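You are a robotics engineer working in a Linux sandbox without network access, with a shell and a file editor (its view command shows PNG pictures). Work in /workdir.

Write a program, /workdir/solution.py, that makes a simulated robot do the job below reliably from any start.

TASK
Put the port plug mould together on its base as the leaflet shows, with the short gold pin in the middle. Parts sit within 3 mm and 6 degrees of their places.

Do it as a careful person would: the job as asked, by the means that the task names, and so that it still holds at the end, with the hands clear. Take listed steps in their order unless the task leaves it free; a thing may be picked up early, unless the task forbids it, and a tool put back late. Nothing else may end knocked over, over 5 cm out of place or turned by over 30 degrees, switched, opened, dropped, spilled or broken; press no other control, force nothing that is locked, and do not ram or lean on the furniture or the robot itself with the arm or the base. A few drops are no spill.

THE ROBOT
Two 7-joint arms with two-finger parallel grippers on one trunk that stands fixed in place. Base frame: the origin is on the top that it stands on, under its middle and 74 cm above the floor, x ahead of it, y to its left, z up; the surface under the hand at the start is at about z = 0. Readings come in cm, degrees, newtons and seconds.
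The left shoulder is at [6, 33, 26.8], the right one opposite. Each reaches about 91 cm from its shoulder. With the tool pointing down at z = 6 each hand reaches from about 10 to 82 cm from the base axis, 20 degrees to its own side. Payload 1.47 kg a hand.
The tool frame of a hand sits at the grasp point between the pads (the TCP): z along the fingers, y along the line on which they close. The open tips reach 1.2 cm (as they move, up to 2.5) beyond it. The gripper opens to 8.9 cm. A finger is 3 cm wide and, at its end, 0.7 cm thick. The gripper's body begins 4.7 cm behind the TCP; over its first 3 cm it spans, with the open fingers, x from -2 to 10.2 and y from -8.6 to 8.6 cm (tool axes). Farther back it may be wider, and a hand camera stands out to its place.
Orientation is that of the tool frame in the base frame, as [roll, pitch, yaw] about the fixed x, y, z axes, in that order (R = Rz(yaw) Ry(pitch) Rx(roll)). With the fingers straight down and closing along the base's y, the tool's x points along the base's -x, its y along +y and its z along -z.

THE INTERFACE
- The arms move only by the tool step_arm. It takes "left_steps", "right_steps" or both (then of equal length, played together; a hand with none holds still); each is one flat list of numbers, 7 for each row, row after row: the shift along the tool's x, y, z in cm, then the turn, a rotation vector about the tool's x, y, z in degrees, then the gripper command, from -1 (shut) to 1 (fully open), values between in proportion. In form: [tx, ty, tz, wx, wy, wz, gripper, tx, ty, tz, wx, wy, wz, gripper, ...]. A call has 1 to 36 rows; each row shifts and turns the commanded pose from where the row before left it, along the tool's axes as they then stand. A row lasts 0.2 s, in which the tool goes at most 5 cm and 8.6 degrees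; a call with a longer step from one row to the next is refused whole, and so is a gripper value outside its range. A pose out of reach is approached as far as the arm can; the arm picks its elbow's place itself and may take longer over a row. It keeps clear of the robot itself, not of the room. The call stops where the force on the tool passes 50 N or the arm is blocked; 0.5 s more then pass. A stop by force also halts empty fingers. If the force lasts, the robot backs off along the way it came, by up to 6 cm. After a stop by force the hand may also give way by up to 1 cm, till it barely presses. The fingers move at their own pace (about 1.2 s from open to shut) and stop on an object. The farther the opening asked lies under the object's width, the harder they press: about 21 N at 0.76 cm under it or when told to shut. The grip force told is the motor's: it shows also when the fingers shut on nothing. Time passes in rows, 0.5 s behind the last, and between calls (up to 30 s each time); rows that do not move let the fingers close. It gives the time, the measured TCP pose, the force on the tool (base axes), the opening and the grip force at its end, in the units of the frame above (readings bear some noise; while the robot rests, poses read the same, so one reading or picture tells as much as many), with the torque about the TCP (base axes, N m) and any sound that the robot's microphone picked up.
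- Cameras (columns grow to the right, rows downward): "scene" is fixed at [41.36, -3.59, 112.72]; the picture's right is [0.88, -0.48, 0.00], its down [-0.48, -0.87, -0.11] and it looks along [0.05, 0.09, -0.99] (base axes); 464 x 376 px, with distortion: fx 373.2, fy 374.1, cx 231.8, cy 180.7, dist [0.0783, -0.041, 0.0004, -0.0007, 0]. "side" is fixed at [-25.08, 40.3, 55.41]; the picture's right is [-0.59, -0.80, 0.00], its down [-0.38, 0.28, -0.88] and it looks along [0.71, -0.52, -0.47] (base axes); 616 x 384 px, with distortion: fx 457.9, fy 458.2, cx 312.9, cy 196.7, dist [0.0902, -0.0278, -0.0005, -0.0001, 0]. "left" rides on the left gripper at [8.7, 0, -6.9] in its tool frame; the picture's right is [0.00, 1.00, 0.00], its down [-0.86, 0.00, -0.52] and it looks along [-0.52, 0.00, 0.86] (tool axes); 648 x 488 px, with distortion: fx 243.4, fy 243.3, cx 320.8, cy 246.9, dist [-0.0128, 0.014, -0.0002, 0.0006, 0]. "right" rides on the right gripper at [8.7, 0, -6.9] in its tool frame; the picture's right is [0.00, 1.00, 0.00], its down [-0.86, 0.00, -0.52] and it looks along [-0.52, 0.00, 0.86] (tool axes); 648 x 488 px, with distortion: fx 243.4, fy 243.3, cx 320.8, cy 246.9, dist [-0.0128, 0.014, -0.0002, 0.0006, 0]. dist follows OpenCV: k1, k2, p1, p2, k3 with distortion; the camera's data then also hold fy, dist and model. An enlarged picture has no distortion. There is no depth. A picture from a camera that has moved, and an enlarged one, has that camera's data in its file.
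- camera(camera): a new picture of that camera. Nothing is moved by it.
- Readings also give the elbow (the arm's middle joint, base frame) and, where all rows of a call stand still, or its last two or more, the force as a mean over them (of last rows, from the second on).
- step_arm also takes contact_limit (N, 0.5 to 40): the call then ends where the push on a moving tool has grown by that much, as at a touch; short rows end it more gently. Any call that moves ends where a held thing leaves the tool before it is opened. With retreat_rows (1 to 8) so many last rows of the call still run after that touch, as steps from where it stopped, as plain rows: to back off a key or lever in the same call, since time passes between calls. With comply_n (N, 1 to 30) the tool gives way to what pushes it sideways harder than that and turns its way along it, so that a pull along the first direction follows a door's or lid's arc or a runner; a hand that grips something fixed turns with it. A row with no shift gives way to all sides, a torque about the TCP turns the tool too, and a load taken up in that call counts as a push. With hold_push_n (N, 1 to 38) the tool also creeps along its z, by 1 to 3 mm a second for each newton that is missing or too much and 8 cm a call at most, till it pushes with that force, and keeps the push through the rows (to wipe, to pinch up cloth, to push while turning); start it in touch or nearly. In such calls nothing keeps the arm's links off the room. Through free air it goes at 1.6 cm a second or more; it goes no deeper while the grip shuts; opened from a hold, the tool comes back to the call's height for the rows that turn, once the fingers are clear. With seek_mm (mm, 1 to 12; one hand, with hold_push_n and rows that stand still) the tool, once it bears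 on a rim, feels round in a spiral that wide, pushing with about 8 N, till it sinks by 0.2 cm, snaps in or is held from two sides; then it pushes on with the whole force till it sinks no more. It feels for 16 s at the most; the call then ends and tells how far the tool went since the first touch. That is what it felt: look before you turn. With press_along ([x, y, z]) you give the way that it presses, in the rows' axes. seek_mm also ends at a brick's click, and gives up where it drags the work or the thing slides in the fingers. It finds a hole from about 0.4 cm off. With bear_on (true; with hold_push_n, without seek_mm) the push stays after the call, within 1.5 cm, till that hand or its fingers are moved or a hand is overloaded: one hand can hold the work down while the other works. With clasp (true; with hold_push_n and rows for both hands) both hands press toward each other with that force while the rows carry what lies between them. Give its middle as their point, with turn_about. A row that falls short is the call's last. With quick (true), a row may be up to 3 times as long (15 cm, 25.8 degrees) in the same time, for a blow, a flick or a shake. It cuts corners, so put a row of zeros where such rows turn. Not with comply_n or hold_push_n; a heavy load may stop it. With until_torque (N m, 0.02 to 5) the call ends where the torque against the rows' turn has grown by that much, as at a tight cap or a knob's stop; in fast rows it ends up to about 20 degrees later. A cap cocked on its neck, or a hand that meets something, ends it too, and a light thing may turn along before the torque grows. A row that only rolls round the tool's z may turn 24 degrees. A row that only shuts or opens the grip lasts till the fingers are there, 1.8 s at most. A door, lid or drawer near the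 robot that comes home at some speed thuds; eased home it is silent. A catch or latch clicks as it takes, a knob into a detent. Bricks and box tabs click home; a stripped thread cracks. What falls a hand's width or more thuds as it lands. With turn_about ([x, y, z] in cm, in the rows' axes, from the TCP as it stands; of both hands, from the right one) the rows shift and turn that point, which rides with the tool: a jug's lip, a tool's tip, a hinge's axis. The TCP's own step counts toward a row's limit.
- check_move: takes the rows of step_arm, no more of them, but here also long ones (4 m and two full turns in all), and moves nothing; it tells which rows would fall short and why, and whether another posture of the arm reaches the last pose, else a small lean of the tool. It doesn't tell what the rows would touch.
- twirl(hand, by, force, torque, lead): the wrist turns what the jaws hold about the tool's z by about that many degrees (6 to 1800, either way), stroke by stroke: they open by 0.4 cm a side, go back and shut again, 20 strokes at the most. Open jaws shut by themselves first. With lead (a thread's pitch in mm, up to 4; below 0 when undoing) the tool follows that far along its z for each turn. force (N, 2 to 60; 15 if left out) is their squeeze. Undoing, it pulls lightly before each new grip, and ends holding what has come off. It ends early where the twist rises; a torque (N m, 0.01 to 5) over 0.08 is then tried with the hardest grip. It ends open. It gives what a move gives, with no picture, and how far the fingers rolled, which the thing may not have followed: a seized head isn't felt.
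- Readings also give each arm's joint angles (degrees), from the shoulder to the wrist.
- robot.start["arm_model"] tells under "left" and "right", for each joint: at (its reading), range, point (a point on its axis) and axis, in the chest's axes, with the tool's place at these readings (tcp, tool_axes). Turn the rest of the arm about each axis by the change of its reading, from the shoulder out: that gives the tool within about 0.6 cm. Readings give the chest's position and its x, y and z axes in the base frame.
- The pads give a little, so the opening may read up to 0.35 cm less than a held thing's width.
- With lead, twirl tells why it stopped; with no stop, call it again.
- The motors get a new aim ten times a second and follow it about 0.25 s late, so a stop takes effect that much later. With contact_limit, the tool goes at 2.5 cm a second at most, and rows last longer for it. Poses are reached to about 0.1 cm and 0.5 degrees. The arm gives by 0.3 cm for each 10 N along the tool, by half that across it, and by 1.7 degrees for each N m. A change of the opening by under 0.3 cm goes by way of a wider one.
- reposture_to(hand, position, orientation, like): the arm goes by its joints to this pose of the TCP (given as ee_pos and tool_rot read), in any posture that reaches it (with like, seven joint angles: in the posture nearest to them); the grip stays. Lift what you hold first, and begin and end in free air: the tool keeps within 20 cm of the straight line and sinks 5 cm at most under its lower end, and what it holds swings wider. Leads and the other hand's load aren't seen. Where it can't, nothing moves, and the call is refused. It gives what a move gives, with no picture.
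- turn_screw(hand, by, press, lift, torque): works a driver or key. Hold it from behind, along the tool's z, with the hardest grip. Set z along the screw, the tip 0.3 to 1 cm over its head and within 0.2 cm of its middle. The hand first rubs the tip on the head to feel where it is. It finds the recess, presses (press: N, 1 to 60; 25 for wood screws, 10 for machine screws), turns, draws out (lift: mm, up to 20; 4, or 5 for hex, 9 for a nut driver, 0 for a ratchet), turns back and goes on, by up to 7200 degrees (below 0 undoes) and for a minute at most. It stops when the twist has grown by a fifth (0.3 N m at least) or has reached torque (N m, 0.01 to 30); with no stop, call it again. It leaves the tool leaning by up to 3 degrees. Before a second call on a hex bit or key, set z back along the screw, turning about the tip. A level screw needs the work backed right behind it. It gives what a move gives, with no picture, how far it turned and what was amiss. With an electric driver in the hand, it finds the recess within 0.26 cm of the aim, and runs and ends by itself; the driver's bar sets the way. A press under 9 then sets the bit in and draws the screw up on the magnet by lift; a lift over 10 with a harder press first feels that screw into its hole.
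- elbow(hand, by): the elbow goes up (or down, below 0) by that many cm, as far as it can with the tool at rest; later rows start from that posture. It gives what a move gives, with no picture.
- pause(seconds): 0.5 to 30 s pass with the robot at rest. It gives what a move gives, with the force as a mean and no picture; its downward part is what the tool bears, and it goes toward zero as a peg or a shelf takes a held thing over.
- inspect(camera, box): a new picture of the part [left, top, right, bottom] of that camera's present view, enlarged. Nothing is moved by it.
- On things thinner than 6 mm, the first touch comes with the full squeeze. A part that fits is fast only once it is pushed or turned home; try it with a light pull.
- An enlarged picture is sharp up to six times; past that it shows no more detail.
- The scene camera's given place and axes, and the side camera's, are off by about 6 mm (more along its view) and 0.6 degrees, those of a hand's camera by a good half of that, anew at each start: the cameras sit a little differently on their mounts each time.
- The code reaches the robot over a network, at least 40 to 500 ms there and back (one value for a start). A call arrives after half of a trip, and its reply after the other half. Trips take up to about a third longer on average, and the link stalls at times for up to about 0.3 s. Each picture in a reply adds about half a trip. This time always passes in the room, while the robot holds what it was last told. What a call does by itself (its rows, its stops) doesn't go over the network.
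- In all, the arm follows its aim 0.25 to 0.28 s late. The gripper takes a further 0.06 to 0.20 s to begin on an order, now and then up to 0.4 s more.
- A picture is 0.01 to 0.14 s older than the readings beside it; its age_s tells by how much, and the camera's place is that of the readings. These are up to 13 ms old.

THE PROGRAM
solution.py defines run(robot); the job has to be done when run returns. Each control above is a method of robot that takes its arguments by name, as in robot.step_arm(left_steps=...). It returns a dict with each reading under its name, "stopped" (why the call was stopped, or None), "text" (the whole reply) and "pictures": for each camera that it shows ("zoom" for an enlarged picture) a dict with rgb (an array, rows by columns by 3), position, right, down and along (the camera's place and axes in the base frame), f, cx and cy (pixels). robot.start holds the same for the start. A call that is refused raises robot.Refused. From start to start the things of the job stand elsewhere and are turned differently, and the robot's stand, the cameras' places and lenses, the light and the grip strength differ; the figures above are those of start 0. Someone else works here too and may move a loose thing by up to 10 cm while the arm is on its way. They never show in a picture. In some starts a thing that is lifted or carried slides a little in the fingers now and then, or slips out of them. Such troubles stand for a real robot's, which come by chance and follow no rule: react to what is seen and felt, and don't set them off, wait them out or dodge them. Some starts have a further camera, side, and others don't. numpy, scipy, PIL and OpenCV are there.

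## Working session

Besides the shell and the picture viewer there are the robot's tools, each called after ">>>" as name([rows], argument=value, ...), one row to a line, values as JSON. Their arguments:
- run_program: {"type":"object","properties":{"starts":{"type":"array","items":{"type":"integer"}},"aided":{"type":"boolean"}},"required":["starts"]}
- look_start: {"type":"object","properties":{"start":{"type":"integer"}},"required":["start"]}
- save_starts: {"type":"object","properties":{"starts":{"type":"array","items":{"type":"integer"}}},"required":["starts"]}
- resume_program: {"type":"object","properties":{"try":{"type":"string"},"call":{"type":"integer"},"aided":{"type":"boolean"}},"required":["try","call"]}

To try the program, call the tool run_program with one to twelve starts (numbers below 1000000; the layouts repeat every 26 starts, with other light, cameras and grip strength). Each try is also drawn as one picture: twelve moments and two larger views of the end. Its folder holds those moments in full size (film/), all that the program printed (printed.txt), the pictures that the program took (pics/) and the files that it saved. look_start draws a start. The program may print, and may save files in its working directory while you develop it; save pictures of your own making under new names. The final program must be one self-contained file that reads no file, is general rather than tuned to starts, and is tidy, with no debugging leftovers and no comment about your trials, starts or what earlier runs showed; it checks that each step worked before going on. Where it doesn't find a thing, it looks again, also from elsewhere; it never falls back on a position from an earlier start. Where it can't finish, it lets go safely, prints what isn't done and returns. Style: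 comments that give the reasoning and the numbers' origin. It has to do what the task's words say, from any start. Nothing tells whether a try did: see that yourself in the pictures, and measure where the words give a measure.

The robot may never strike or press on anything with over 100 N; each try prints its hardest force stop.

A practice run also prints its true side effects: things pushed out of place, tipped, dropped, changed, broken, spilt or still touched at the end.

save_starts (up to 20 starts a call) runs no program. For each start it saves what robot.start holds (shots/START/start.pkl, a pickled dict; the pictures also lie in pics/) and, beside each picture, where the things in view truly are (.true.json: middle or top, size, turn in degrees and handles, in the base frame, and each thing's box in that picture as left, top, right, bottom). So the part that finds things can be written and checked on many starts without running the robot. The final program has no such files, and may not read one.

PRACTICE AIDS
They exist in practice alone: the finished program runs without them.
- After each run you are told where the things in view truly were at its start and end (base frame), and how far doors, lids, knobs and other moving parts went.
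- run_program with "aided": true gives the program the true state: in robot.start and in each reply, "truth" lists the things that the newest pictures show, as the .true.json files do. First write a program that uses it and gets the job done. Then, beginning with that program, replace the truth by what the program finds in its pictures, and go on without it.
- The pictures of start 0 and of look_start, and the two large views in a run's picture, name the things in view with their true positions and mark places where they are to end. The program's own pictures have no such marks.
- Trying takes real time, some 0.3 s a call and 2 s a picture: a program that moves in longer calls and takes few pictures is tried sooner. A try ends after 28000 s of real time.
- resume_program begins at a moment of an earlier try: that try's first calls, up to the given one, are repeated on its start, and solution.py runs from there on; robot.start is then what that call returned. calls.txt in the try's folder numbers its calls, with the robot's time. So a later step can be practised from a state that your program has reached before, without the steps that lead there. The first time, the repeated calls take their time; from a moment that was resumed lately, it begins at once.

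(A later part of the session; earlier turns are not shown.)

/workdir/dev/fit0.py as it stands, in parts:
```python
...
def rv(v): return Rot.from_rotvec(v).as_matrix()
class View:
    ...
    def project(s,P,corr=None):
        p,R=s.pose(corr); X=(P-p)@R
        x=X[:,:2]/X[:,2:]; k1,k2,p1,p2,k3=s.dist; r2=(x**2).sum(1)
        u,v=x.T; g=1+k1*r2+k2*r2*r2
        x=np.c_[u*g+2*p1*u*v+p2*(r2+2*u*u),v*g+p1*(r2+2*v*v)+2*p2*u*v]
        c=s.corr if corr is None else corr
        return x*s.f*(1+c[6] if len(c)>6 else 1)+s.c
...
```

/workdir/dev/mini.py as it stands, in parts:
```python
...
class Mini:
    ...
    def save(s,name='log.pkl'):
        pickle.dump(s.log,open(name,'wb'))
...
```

```bash
cd /workdir; cat > tmp/t3.py <<'EOF'
exec(open('dev/meas.py').read())
np.set_printoptions(suppress=True,linewidth=200,precision=2)
d=pickle.load(open('shots/22/start.pkl','rb'))
ims=[]
for s,c in ((22,'scene'),(15,'scene'),(12,'scene'),(22,'right'),(1,'side'),(5,'side')):
    d=pickle.load(open(f'shots/{s}/start.pkl','rb')); im=d['pictures'][c]['rgb']
    v=View(d['pictures'][c]); im=cv2.resize(im,None,fx=1.4 if c=='scene' else 1,fy=1.4 if c=='scene' else 1)
    ims.append(np.pad(im,((0,530-im.shape[0]),(0,650-im.shape[1]),(0,0))))
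Image.fromarray(np.vstack([np.hstack(ims[:3]),np.hstack(ims[3:])])).save('tmp/a.png')
EOF
python3 tmp/t3.py
```

```text
(no output)
```

View /workdir/tmp/a.png

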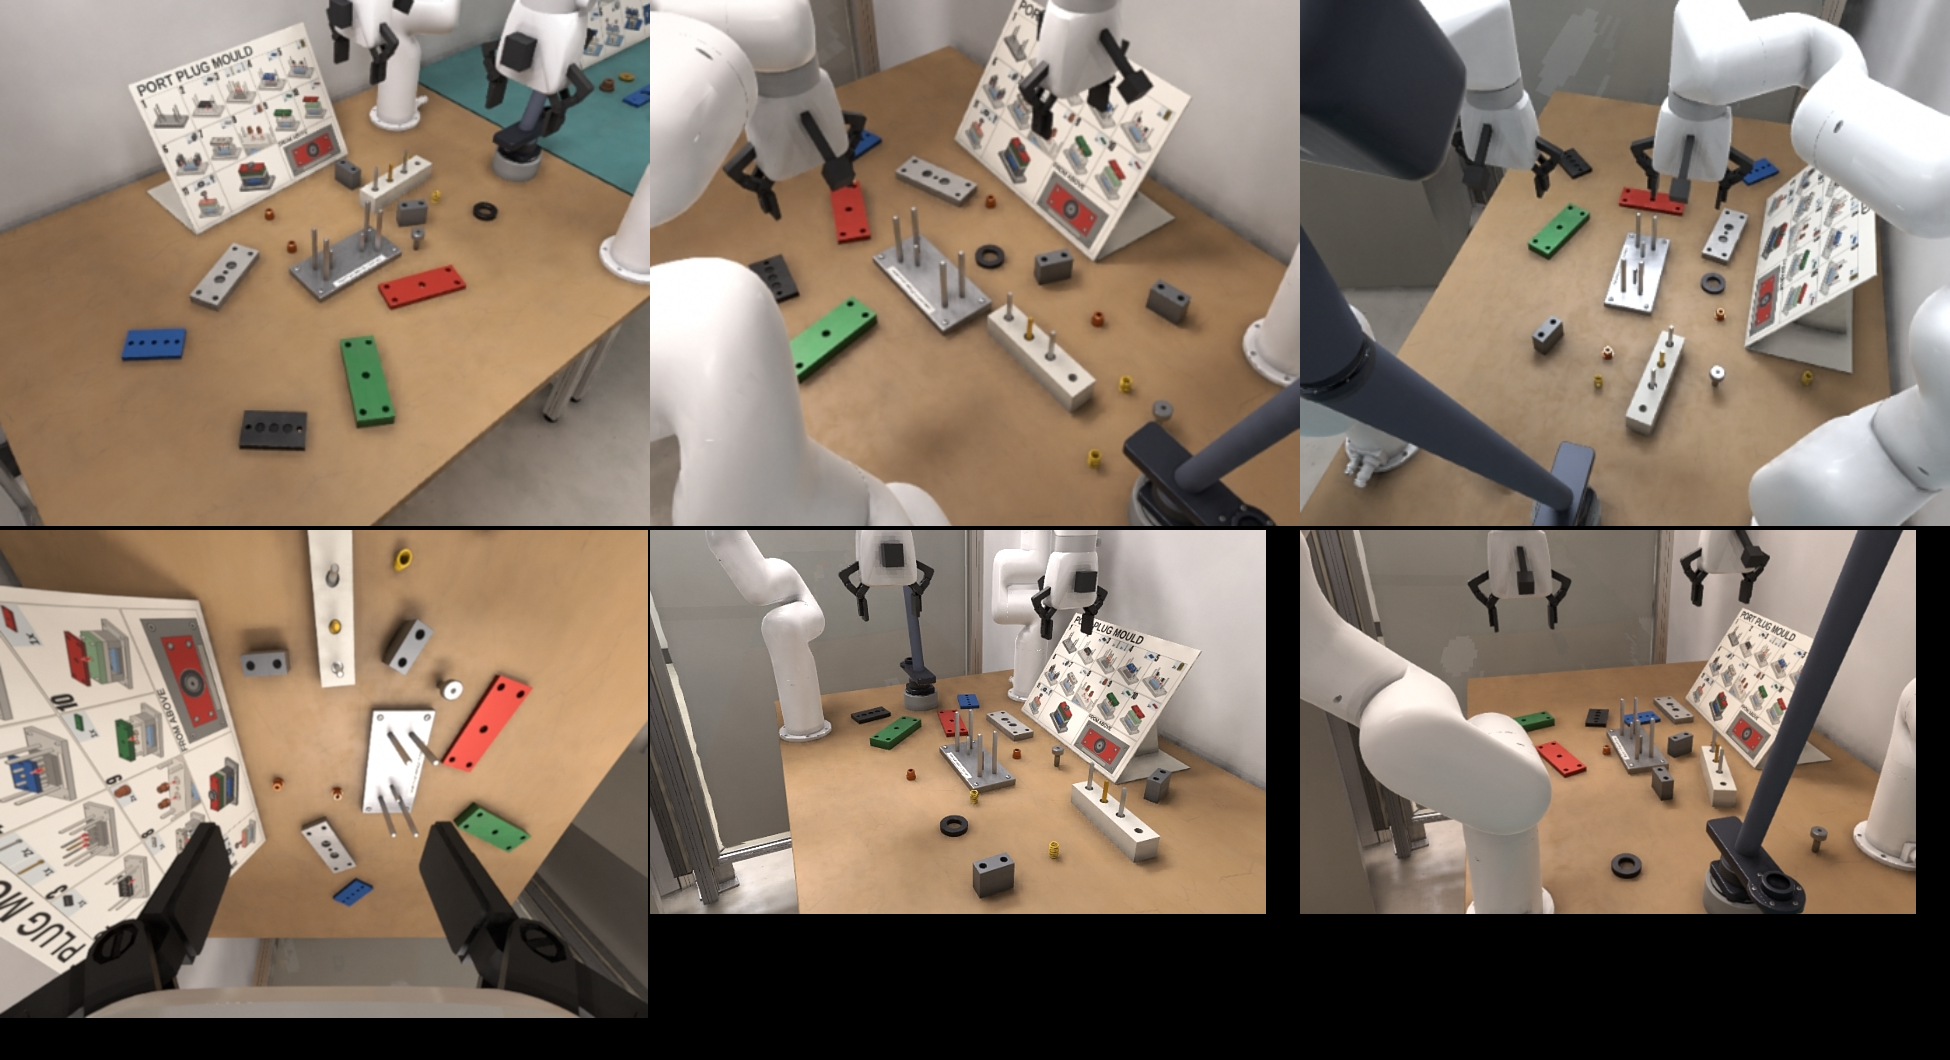

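```bash
cd /workdir; cat > tmp/t3.py <<'EOF'
exec(open('dev/meas.py').read())
np.set_printoptions(suppress=True,linewidth=200,precision=2)
def V(s,c): return View(pickle.load(open(f'shots/{s}/start.pkl','rb'))['pictures'][c])
# corners: BL BR TL TR FL FR
obs=[(22,'scene',(0,0),1.4,{'BL':(195,232),'BR':(347,157),'TL':(129,84),'TR':(303,23),'FL':(148,193)}),
(22,'right',(0,530),1,{'BR':(200,600),'BL':(266,840)}),
(15,'scene',(650,0),1.4,{'BL':(955,137),'BR':(1096,261),'TR':(1191,98),'FR':(1174,217)}),
(12,'scene',(1300,0),1.4,{'BR':(1746,347),'TR':(1876,274),'FR':(1852,372)}),
(1,'side',(650,530),1,{'BL':(1023,719),'BR':(1117,783),'TR':(1201,651),'FR':(1189,768)}),
(5,'side',(1300,530),1,{'BL':(1686,699),'BR':(1761,767),'TL':(1742,609),'FR':(1830,760)})]
S=[22,15,12,1,5]; views=[V(s,c) for s,c,*_ in obs]
def res(x):
    W,H,B,F=x[:4]; C={'BL':(-W/2,0,0.2),'BR':(W/2,0,0.2),'TL':(-W/2,B,H),'TR':(W/2,B,H),'FL':(-W/2,F,.2),'FR':(W/2,F,.2)}; r=[]
    for (s,c,o,k,pts),v in zip(obs,views):
        p=x[4+3*S.index(s):][:3]
        for n,uv in pts.items(): r+=list(v.project(np.array([C[n]])@rv([0,0,p[2]]).T+[p[0],p[1],0])[0]-(np.array(uv)-o)/k)
    return r
x0=[42,27,13,17]+sum([[50,24,0] if s==1 else [50,-24,np.pi] for s in S],[])
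r=least_squares(res,x0); print(r.x[:4],r.x[4:].reshape(-1,3),np.std(r.fun))
# pole overlay
ims=[]
for s,c in ((22,'scene'),(6,'scene'),(5,'side'),(16,'scene'),(1,'side'),(17,'side')):
    v=V(s,c); uv0=v.project(np.array([[0,0,10.]]))[0]
    k=4; im=cv2.resize(np.uint8(255*(v.rgb/255.)**0.6),None,fx=k,fy=k,interpolation=cv2.INTER_CUBIC)
    def hull(P): cv2.polylines(im,[cv2.convexHull((v.project(np.array(P,float))*k).astype(np.int32))],True,(255,0,255),1)
    t=np.arange(24)*np.pi/12
    def cyl(x,r,z0,z1): hull([(x+r*np.cos(a),r*np.sin(a),z) for a in t for z in(z0,z1)])
    cyl(0,5.2,0,5); cyl(0,2,12,50); hull([(x,y,z) for x in(-10,7) for y in(-2.8,2.8) for z in(9,11.5)])
    im=np.pad(im,((400,400),(400,400),(0,0))); u,w=(uv0*k+400).astype(int)
    ims.append(im[w-260:w+260,u-300:u+300])
Image.fromarray(np.vstack([np.hstack(ims[:3]),np.hstack(ims[3:])])).save('tmp/a.png')
EOF
python3 tmp/t3.py
```

```text
[41.66 26.59 14.53 18.42] [[ 46.3  -26.21   3.21]
 [ 57.54 -24.28   3.09]
 [ 56.44 -24.24   3.09]
 [ 38.53  24.72  -0.03]
 [ 54.59 -23.27   3.14]] 1.8969156604747721
```

View /workdir/tmp/a.png

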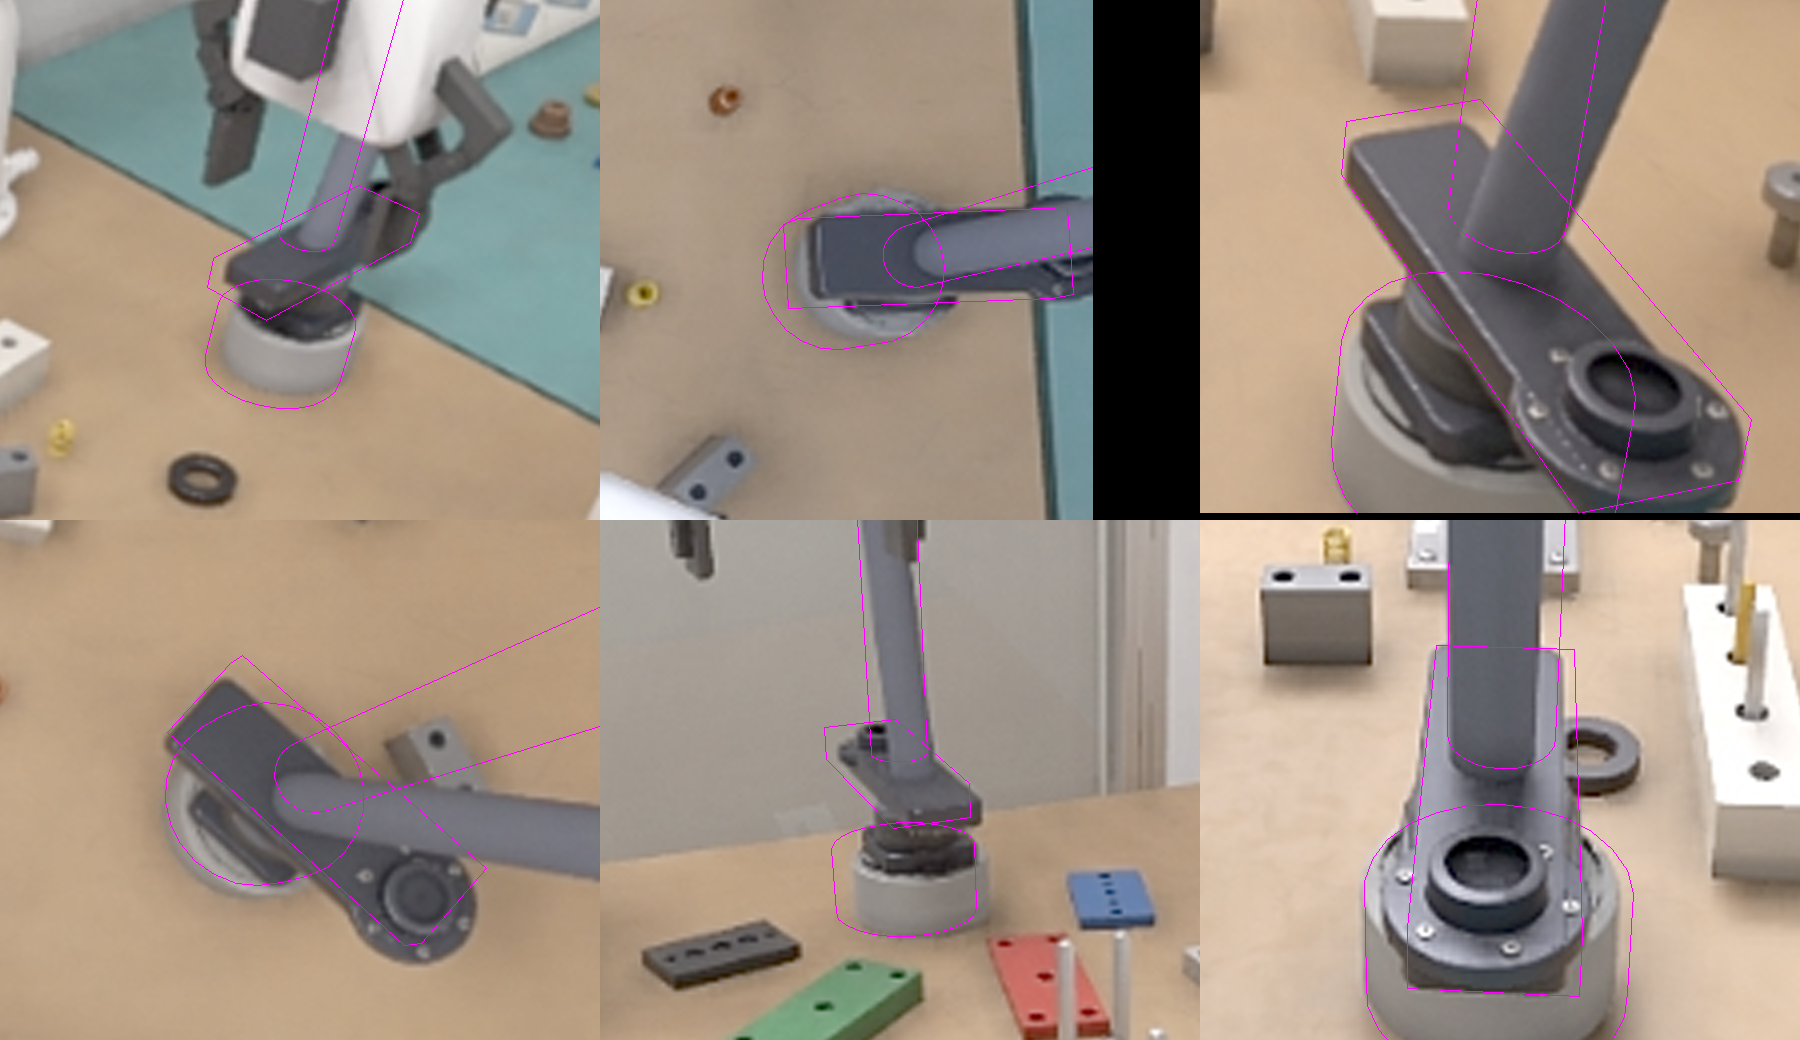

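```bash
cd /workdir; ls -la . dev tmp runs
```

```text
.:
total 44
drwxr-xr-x  8 agent agent 4096 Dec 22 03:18 .
drwxr-xr-x 22 root  root  4096 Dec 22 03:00 ..
drwxr-xr-x  2 agent agent 4096 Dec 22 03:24 dev
drwxr-xr-x  2 agent agent 4096 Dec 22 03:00 pics
drwxr-xr-x  6 agent agent 4096 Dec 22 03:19 runs
drwxr-xr-x 28 agent agent 4096 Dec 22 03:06 shots
-rw-r--r--  1 agent agent 6366 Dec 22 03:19 solution.py
drwxr-xr-x  3 agent agent 4096 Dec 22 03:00 start0
drwxr-xr-x  2 agent agent 4096 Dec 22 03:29 tmp

dev:
total 28
drwxr-xr-x 2 agent agent 4096 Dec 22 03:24 .
drwxr-xr-x 8 agent agent 4096 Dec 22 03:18 ..
-rw-r--r-- 1 agent agent 1649 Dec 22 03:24 fit0.py
-rw-r--r-- 1 agent agent 1654 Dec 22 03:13 kin0.py
-rw-r--r-- 1 agent agent 6805 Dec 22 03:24 meas.py
-rw-r--r-- 1 agent agent 3495 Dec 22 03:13 mini.py

runs:
total 24
drwxr-xr-x 6 agent agent 4096 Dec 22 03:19 .
drwxr-xr-x 8 agent agent 4096 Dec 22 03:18 ..
drwxr-xr-x 4 agent agent 4096 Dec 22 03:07 003_start22
drwxr-xr-x 4 agent agent 4096 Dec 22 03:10 004_start22
drwxr-xr-x 4 agent agent 4096 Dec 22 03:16 005_start22
drwxr-xr-x 4 agent agent 4096 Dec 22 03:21 006_start5

tmp:
total 40168
drwxr-xr-x 2 agent agent     4096 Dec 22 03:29 .
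drwxr-xr-x 8 agent agent     4096 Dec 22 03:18 ..
-rw-r--r-- 1 agent agent  1208322 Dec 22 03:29 a.png
-rw-r--r-- 1 agent agent     1431 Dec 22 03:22 armov.py
-rw-r--r-- 1 agent agent  1566745 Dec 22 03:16 b.png
-rw-r--r-- 1 agent agent      573 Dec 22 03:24 c22.pkl
-rw-r--r-- 1 agent agent      635 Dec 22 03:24 c5.pkl
-rw-r--r-- 1 agent agent 30357522 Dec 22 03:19 carve.pkl
-rw-r--r-- 1 agent agent     2390 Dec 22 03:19 carve.py
-rw-r--r-- 1 agent agent     1910 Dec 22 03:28 col.py
-rw-r--r-- 1 agent agent     1376 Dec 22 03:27 gov.py
-rw-r--r-- 1 agent agent      826 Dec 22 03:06 mont.py
-rw-r--r-- 1 agent agent  2754620 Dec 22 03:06 scene0.png
-rw-r--r-- 1 agent agent  2739508 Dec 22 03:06 scene1.png
-rw-r--r-- 1 agent agent  2431477 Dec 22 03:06 scene2.png
-rw-r--r-- 1 agent agent      443 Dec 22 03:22 spheres.py
-rw-r--r-- 1 agent agent     1972 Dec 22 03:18 t1.py
-rw-r--r-- 1 agent agent     1569 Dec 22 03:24 t2.py
-rw-r--r-- 1 agent agent     2085 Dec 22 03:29 t3.py
-rw-r--r-- 1 agent agent     1385 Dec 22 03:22 top.py
-rw-r--r-- 1 agent agent      701 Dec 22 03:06 truth.py
```

```bash
cd /workdir; cat dev/mini.py dev/kin0.py dev/fit0.py dev/meas.py
```

```text
import numpy as np, pickle, time
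from scipy.spatial.transform import Rotation as Rot
def Rz(a): return Rot.from_euler('z',a,degrees=True).as_matrix()
def Ry(a): return Rot.from_euler('y',a,degrees=True).as_matrix()
def Rx(a): return Rot.from_euler('x',a,degrees=True).as_matrix()
DOWN=np.diag([-1.,1,-1])
class Mini:
    def __init__(s,robot):
        s.r=robot; s.last=robot.start; s.g={'left':1,'right':1}; s.log=[]
    def pose(s,h):
        return np.array(s.last[h+'_ee_pos'],float), Rot.from_euler('xyz',s.last[h+'_tool_rot'],degrees=True).as_matrix()
    def rows(s,h,p1,R1,g,step=4.0,turn=8.0):
        p0,R0=s.pose(h)
        rv=Rot.from_matrix(R0.T@R1).as_rotvec(degrees=True)
        n=int(max(1,np.ceil(np.linalg.norm(p1-p0)/step),np.ceil(np.linalg.norm(rv)/turn)))
        rows=[];R=R0
        for i in range(n):
            rows.append(list(R.T@(p1-p0)/n)+list(rv/n)+[g])
            R=R@Rot.from_rotvec(rv/n,degrees=True).as_matrix()
        return rows
    def go(s,h,p,R=None,g=None,step=4.0,**kw):
        if g is not None: s.g[h]=g
        if R is None: R=s.pose(h)[1]
        rows=s.rows(h,np.array(p,float),R,s.g[h],step)
        for i in range(0,len(rows),36):
            t=time.time()
            s.last=s.r.step_arm(**{h+'_steps':[float(v) for r in rows[i:i+36] for v in r]},**kw)
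            p1,R1=s.pose(h)
            print('go',h,np.round(p,2),'err',np.round(p1-p,2),np.round(Rot.from_matrix(R1@R.T).as_rotvec(degrees=True),2),s.last['stopped'],list(s.last['pictures']),'t',s.last['time'],'real %.1f'%(time.time()-t))
        return s.last
    def keep(s,tag,r):
        s.log.append((tag,r,{k:v for k,v in s.last.items() if k!='pictures'}))
    def cam(s,h,tag=''):
        r=s.r.camera(camera=h); s.keep(tag,r); return r['pictures'][h]
    def zoomat(s,h,pic,P,z,tag=''):
        d=np.array(P)-pic['position']
        u=pic['f']*d@pic['right']/(d@pic['along'])+pic['cx']; v=pic['f']*d@pic['down']/(d@pic['along'])+pic['cy']
        H,W=pic['rgb'].shape[:2]
        w,hh=W/z,H/z
        l=min(max(u-w/2,0),W-w); t=min(max(v-hh/2,0),H-hh)
        r=s.r.inspect(camera=h,box=[int(l),int(t),int(l+w),int(t+hh)]); s.keep(tag,r); return r['pictures']['zoom']
    def save(s,name='log.pkl'):
        pickle.dump(s.log,open(name,'wb'))
    def rep(s,h,p,R,j3=0,q=None):
        if q is None: q=s.K[h].nominal(h,p,R,j3)
        if q is None: print('no ik',p); return None
        t=time.time(); t0=s.last['time']
        try:
            s.last=s.r.reposture_to(hand=h,position=[float(v) for v in p],orientation=[float(v) for v in Rot.from_matrix(R).as_euler('xyz',degrees=True)],like=[float(v) for v in q])
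        except s.r.Refused as e:
            print('refused',np.round(p,1),e); return None
        p1,R1=s.pose(h)
        print('rep',h,np.round(p,1),'err',np.round(p1-p,2),np.round(Rot.from_matrix(R1@R.T).as_rotvec(degrees=True),2),'dq',np.round(s.last[h+'_joint angles']-q,1),s.last['stopped'],'dt %.1f'%(s.last['time']-t0),'real %.1f'%(time.time()-t))
        return s.last
    def zoom(s,cam,pic,P,z,tag=''):
        return s.zoomat(cam,pic,P,z,tag)
    def view(s,h,B,yaw,tilt,dist,z,tag,j3=0):
        R=Rz(yaw)@Ry(tilt)@DOWN
        cdir=R@np.array([-0.52,0,0.856])
        c=np.array(B)-cdir*dist
        p=c-R@np.array([8.7,0,-6.9])
        if s.rep(h,p,R,j3) is None: return
        s.last=s.r.pause(seconds=0.5)
        H,W=488,648; w,hh=W/z,H/z
        r=s.r.inspect(camera=h,box=[int(321-w/2),int(247-hh/2),int(321+w/2),int(247+hh/2)]); s.keep(tag,r)
class Kin:
    def __init__(s,start,h):
        m=start['arm_model'][h]
        s.C=np.array(start['chest axes'],float).T; s.c=np.array(start['chest position'],float)
        s.at=np.array(m['at']); s.lim=np.array(m['range'])
        s.pt=np.array(m['point'])@s.C.T+s.c; s.ax=np.array(m['axis'])@s.C.T
        s.ax/=np.linalg.norm(s.ax,axis=1)[:,None]
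        s.tcp=s.C@np.array(m['tcp'])+s.c; s.R0=Rot.from_matrix(s.C@np.array(m['tool_axes']).T).as_matrix()
    def chain(s,q):
        R=np.eye(3); t=np.zeros(3); P=[];A=[];F=[]
        Rs=Rot.from_rotvec(s.ax*np.radians(q-s.at)[:,None]).as_matrix()
        for i in range(7):
            P.append(R@s.pt[i]+t); A.append(R@s.ax[i])
            t=t+R@(s.pt[i]-Rs[i]@s.pt[i]); R=R@Rs[i]; F.append((R,t))
        return R@s.tcp+t,R@s.R0,np.array(P),np.array(A),F
    def ik(s,p,R,q,fix=None,it=100):
        q=np.array(q,float)
        for _ in range(it):
            p0,R0,P,A,_=s.chain(q)
            e=np.r_[p-p0,Rot.from_matrix(R@R0.T).as_rotvec()*30]
            if np.linalg.norm(e)<0.005: return q
            J=np.vstack([np.cross(A,p0-P).T,A.T*30])
            if fix is not None: J[:,fix]=0
            dq=J.T@np.linalg.solve(J@J.T+1*np.eye(6),e)
            dq*=min(1,0.3/np.abs(dq).max())
            q=np.clip(q+np.degrees(dq),s.lim[:,0],s.lim[:,1])
        return None
    def nominal(s,h,p,R,j3=0):
        sh=s.pt[0]; w=np.array(p)-R[:,2]*24.68
        az=np.degrees(np.arctan2(w[1]-sh[1],w[0]-sh[0])); sg=1 if h=='right' else -1
        yaw=np.degrees(np.arctan2(R[1,0],R[0,0]))
        j7=((az-yaw+180)%360-180)*sg
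        return s.ik(np.array(p,float),R,[az*sg,0,j3,100,0,90,j7],fix=2)
import numpy as np, cv2, pickle
from scipy.spatial.transform import Rotation as Rot
from scipy.optimize import least_squares
from scipy import ndimage as ndi
def rv(v): return Rot.from_rotvec(v).as_matrix()
class View:
    def __init__(s,pic,off=0.0):
        s.rgb=pic['rgb']; s.p0=np.array(pic['position'],float)
        s.R0=Rot.from_matrix(np.array([pic['right'],pic['down'],pic['along']]).T).as_matrix()
        s.f=np.array([pic['f'],pic.get('fy',pic['f'])]); s.c=np.array([pic['cx'],pic['cy']])+off
        s.dist=np.array(pic.get('dist',[0]*5),float); s.corr=np.zeros(6)
        s.img=cv2.GaussianBlur(s.rgb.astype(np.float32),(0,0),0.7)
    def pose(s,corr=None):
        c=s.corr if corr is None else corr
        return s.p0+s.R0@c[:3], s.R0@rv(c[3:6])
    def project(s,P,corr=None):
        p,R=s.pose(corr); X=(P-p)@R
        x=X[:,:2]/X[:,2:]; k1,k2,p1,p2,k3=s.dist; r2=(x**2).sum(1)
        u,v=x.T; g=1+k1*r2+k2*r2*r2
        x=np.c_[u*g+2*p1*u*v+p2*(r2+2*u*u),v*g+p1*(r2+2*v*v)+2*p2*u*v]
        c=s.corr if corr is None else corr
        return x*s.f*(1+c[6] if len(c)>6 else 1)+s.c
    def ray(s,uv):
        K=np.array([[s.f[0],0,s.c[0]],[0,s.f[1],s.c[1]],[0,0,1]])
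        x=cv2.undistortPoints(np.array(uv,float).reshape(-1,1,2),K,s.dist).reshape(-1,2)
        return np.c_[x,np.ones(len(x))]@s.pose()[1].T
    def onplane(s,uv,z):
        d=s.ray(uv); p=s.pose()[0]; return p+d*((z-p[2])/d[:,2])[:,None]
def triang(views,uvs):
    A=np.zeros((3,3));b=np.zeros(3)
    for v,uv in zip(views,uvs):
        d=v.ray([uv])[0]; d/=np.linalg.norm(d); M=np.eye(3)-np.outer(d,d); A+=M; b+=M@v.pose()[0]
    return np.linalg.solve(A,b)
exec(open('/workdir/dev/fit0.py').read())
from PIL import Image
class Shape:
    def __init__(s,blocks=(),rods=(),rims=(),rects=()):
        s.blocks,s.rods,s.rims,s.rects=blocks,rods,rims,rects
    def edges(s,eye):
        P=[];T=[];G=[]
        def line(a,b,n,g):
            a,b=np.array(a,float),np.array(b,float); t=(np.arange(n)+1.0)/(n+1)
            P.append(a+t[:,None]*(b-a)); T.append(np.tile((b-a)/np.linalg.norm(b-a),(n,1))); G.append(np.full(n,g))
        for lx,ly,z0,z1 in s.blocks:
            c=[(lx/2,ly/2),(-lx/2,ly/2),(-lx/2,-ly/2),(lx/2,-ly/2)]
            for i in range(4):
                line((*c[i],z1),(*c[i-1],z1),30,0); line((*c[i],z0),(*c[i],z1),5,1); line((*c[i],z0),(*c[i-1],z0),8,2)
        for x0,x1,y0,y1,z in s.rects:
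            c=[(x1,y1),(x0,y1),(x0,y0),(x1,y0)]
            for i in range(4): line((*c[i],z),(*c[i-1],z),20 if i%2 else 4,3)
        for x,y,r,z0,z1 in s.rods:
            d=eye[:2]-[x,y]; a=np.arctan2(d[1],d[0]); b=np.arccos(min(1,r/np.linalg.norm(d)))
            for t in (a+b,a-b): line((x+r*np.cos(t),y+r*np.sin(t),z0),(x+r*np.cos(t),y+r*np.sin(t),z1),16,4)
        for x,y,r,z in s.rims:
            t=np.arange(24)*np.pi/12
            P.append(np.c_[x+r*np.cos(t),y+r*np.sin(t),z+0*t]); T.append(np.c_[-np.sin(t),np.cos(t),0*t]); G.append(np.full(24,5))
        return np.vstack(P),np.vstack(T),np.concatenate(G)
    def hidden(s,P,eye):
        D=eye-P; hid=np.zeros(len(P),bool); e=0.02
        with np.errstate(all='ignore'):
            def slab(k,a,b):
                t0,t1=(a-P[:,k])/D[:,k],(b-P[:,k])/D[:,k]; return np.minimum(t0,t1),np.maximum(t0,t1)
            for lx,ly,z0,z1 in s.blocks:
                S=np.array([slab(0,-lx/2+e,lx/2-e),slab(1,-ly/2+e,ly/2-e),slab(2,z0+e,z1-e)])
                hid|=np.maximum(S[:,0].max(0),0)<np.minimum(S[:,1].min(0),1)
            for x,y,r,z0,z1 in s.rods:
                q=P[:,:2]-[x,y]; a=(D[:,:2]**2).sum(1); b=(q*D[:,:2]).sum(1); w=np.sqrt(b*b-a*((q*q).sum(1)-(r-e)**2))
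                t0,t1=slab(2,z0+e,z1-e)
                hid|=np.maximum(np.maximum((-b-w)/a,t0),0)<np.minimum(np.minimum((-b+w)/a,t1),1)
        return hid
def search(v,uv,n,reach):
    if not hasattr(v,'g'): v.g=[cv2.Sobel(v.img,cv2.CV_32F,1,0)/8,cv2.Sobel(v.img,cv2.CV_32F,0,1)/8]
    k=np.arange(-np.ceil(reach)-1,np.ceil(reach)+1.1,0.5)
    Q=(uv[:,None]+n[:,None]*k[None,:,None]).astype(np.float32)
    gx,gy=[cv2.remap(g,Q[...,0],Q[...,1],cv2.INTER_CUBIC) for g in v.g]
    m=np.linalg.norm(gx*n[:,None,:1]+gy*n[:,None,1:],axis=2); t=np.linalg.norm(-gx*n[:,None,1:]+gy*n[:,None,:1],axis=2)
    peak=(m[:,1:-1]>=m[:,:-2])&(m[:,1:-1]>m[:,2:])&(m[:,1:-1]>2*t[:,1:-1])&(m[:,1:-1]>3)
    sc=np.sqrt(m[:,1:-1])*np.exp(-0.5*(k[1:-1]/(0.6*reach))**2)*peak
    j=sc.argmax(1)+1; i=np.arange(len(uv)); a,b,c=m[i,j-1],m[i,j],m[i,j+1]
    return k[j]+0.25*(a-c)/np.minimum(a-2*b+c,-1e-6), peak[i,j-1]
def fit(items,corr,free_corr=False,reaches=(12,8,5,3,2,2),verbose=True):
    # items: dict(fn,dims,free,pose(x,y,yaw,z),views)
    for reach in reaches:
        obs=[]
        for it in items:
            sh=it['fn'](**it['dims']); x,y,a,z=it['pose']; R=rv([0,0,a]); t=np.array([x,y,z])
            for v in it['views']:
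                v.corr=corr; eye=R.T@(v.pose()[0]-t); P,T,G=sh.edges(eye); W=P@R.T+t
                uv=v.project(W); d=v.project(W+0.01*T@R.T)-uv; d/=np.linalg.norm(d,axis=1)[:,None]; n=np.c_[-d[:,1],d[:,0]]
                H,Wd=v.rgb.shape[:2]
                ok=~sh.hidden(P,eye)&(uv[:,0]>4)&(uv[:,1]>4)&(uv[:,0]<Wd-4)&(uv[:,1]<H-4)&(G!=2)
                off,f=search(v,uv,n,reach); v.dbg=getattr(v,'dbg',{}); v.dbg[id(it)]=(uv[ok],(f&(abs(off)<1))[ok]); ok&=f
                obs.append((it,v,eye,ok,(uv+off[:,None]*n)[ok],n[ok]))
        def unpack(x):
            c=x[:len(corr)] if free_corr else corr; k=len(corr); out={}
            for it in items:
                d=dict(it['dims']); p=x[k:k+4]; k+=4
                for nme in it['free']: d[nme]=x[k]; k+=1
                out[id(it)]=(p,d)
            return c,out
        def res(x):
            c,o=unpack(x); r=[x[:3]/0.35*0.1,x[3:len(corr)]/0.006*0.1]
            for it,v,eye,ok,q,n in obs:
                p,d=o[id(it)]; P=it['fn'](**d).edges(eye)[0][ok]
                r.append(((v.project(P@rv([0,0,p[2]]).T+[p[0],p[1],0],c)-q)*n).sum(1))
            for it in items: r.append([o[id(it)][0][3]*it.get('zw',300),(o[id(it)][0][2]-it['pose'][2])*0.1])
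            return np.concatenate(r)
        x0=np.concatenate([corr]+[np.r_[it['pose'],[it['dims'][n] for n in it['free']]] for it in items])
        r=least_squares(res,x0,loss='cauchy',f_scale=max(0.4,reach/5),max_nfev=8)
        corr,o=unpack(r.x)
        for it in items: it['pose'],it['dims']=o[id(it)]
    if verbose:
        print('corr',np.round(corr[:3],3),np.round(np.degrees(corr[3:6]),3),np.round(corr[6:],4),'mad',np.median(abs(r.fun)).round(3),len(r.fun))
        for it in items: print(' ',it['fn'].__name__,np.round(np.array(it['pose'])*[1,1,180/np.pi,1],3),{k:round(float(it['dims'][k]),3) for k in it['free']})
    return corr
def show(views,name='/workdir/tmp/a.png',cols=3):
    ims=[]
    for v in views:
        im=v.rgb.copy()
        for uv,g in getattr(v,'dbg',{}).values():
            for p,o in zip(uv,g): cv2.circle(im,(int(p[0]*16),int(p[1]*16)),14,(0,255,0) if o else (255,0,255),-1,cv2.LINE_AA,4)
        ims.append(im)
    while len(ims)%cols: ims.append(ims[0]*0)
    Image.fromarray(np.vstack([np.hstack(ims[i:i+cols]) for i in range(0,len(ims),cols)])).save(name)
def base(lx,ly,h,px,py,pr,pt,tr,gx,gr,gt,gtr,lb,l0,l1):
    rods=[(a*px,b*py,pr,h,pt-0.7) for a in(1,-1) for b in (1,-1)]+[(a*gx,0,gr,h,gt-0.5) for a in (1,-1)]
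    rims=[(a*px,b*py,tr,pt) for a in(1,-1) for b in (1,-1)]+[(a*gx,0,gtr,gt) for a in (1,-1)]
    return Shape([(lx,ly,0,h)],rods,rims,[(-lb,lb,l0,l1,h)])
BASE=dict(lx=20,ly=9.5,h=1.4,px=6.3,py=1.72,pr=0.5,pt=11.25,tr=0.3,gx=3.75,gr=0.35,gt=5.85,gtr=0.22,lb=6.1,l0=3.38,l1=4.5)
def big(lx,ly,h,px,py,r,rc): return Shape([(lx,ly,0,h)],[],[(a*px,b*py,r,h) for a in(1,-1) for b in (1,-1)]+[(0,0,rc,h)])
def core(lx,ly,h,px,py,r,rc,ix,ir): return Shape([(lx,ly,0,h)],[],[(a*px,b*py,r,h) for a in(1,-1) for b in (1,-1)]+[(0,0,rc,h),(ix,0,ir,h),(-ix,0,ir,h)])
def small(lx,ly,h,gx,gr,ix,ir): return Shape([(lx,ly,0,h)],[],[(gx,0,gr,h),(-gx,0,gr,h),(0,0,ir,h),(ix,0,ir,h),(-ix,0,ir,h)])
def spacer(lx,ly,h,py,r): return Shape([(lx,ly,0,h)],[],[(0,py,r,h),(0,-py,r,h)])
def rack(lx,ly,h,p,r,r4): return Shape([(lx,ly,0,h)],[(k*p,0,0.37,h,9.) for k in(-1.5,-.5,.5)],[(-1.5*p,0,r,h),(-.5*p,0,r,h),(.5*p,0,r,h),(1.5*p,0,r4,h)])
def item(fn,dims,pose,views,free=None,**k): return dict(fn=fn,dims=dict(dims),pose=np.array([pose[0],pose[1],np.radians(pose[2]),0.]),views=views,free=list(dims) if free is None else free,**k)
```

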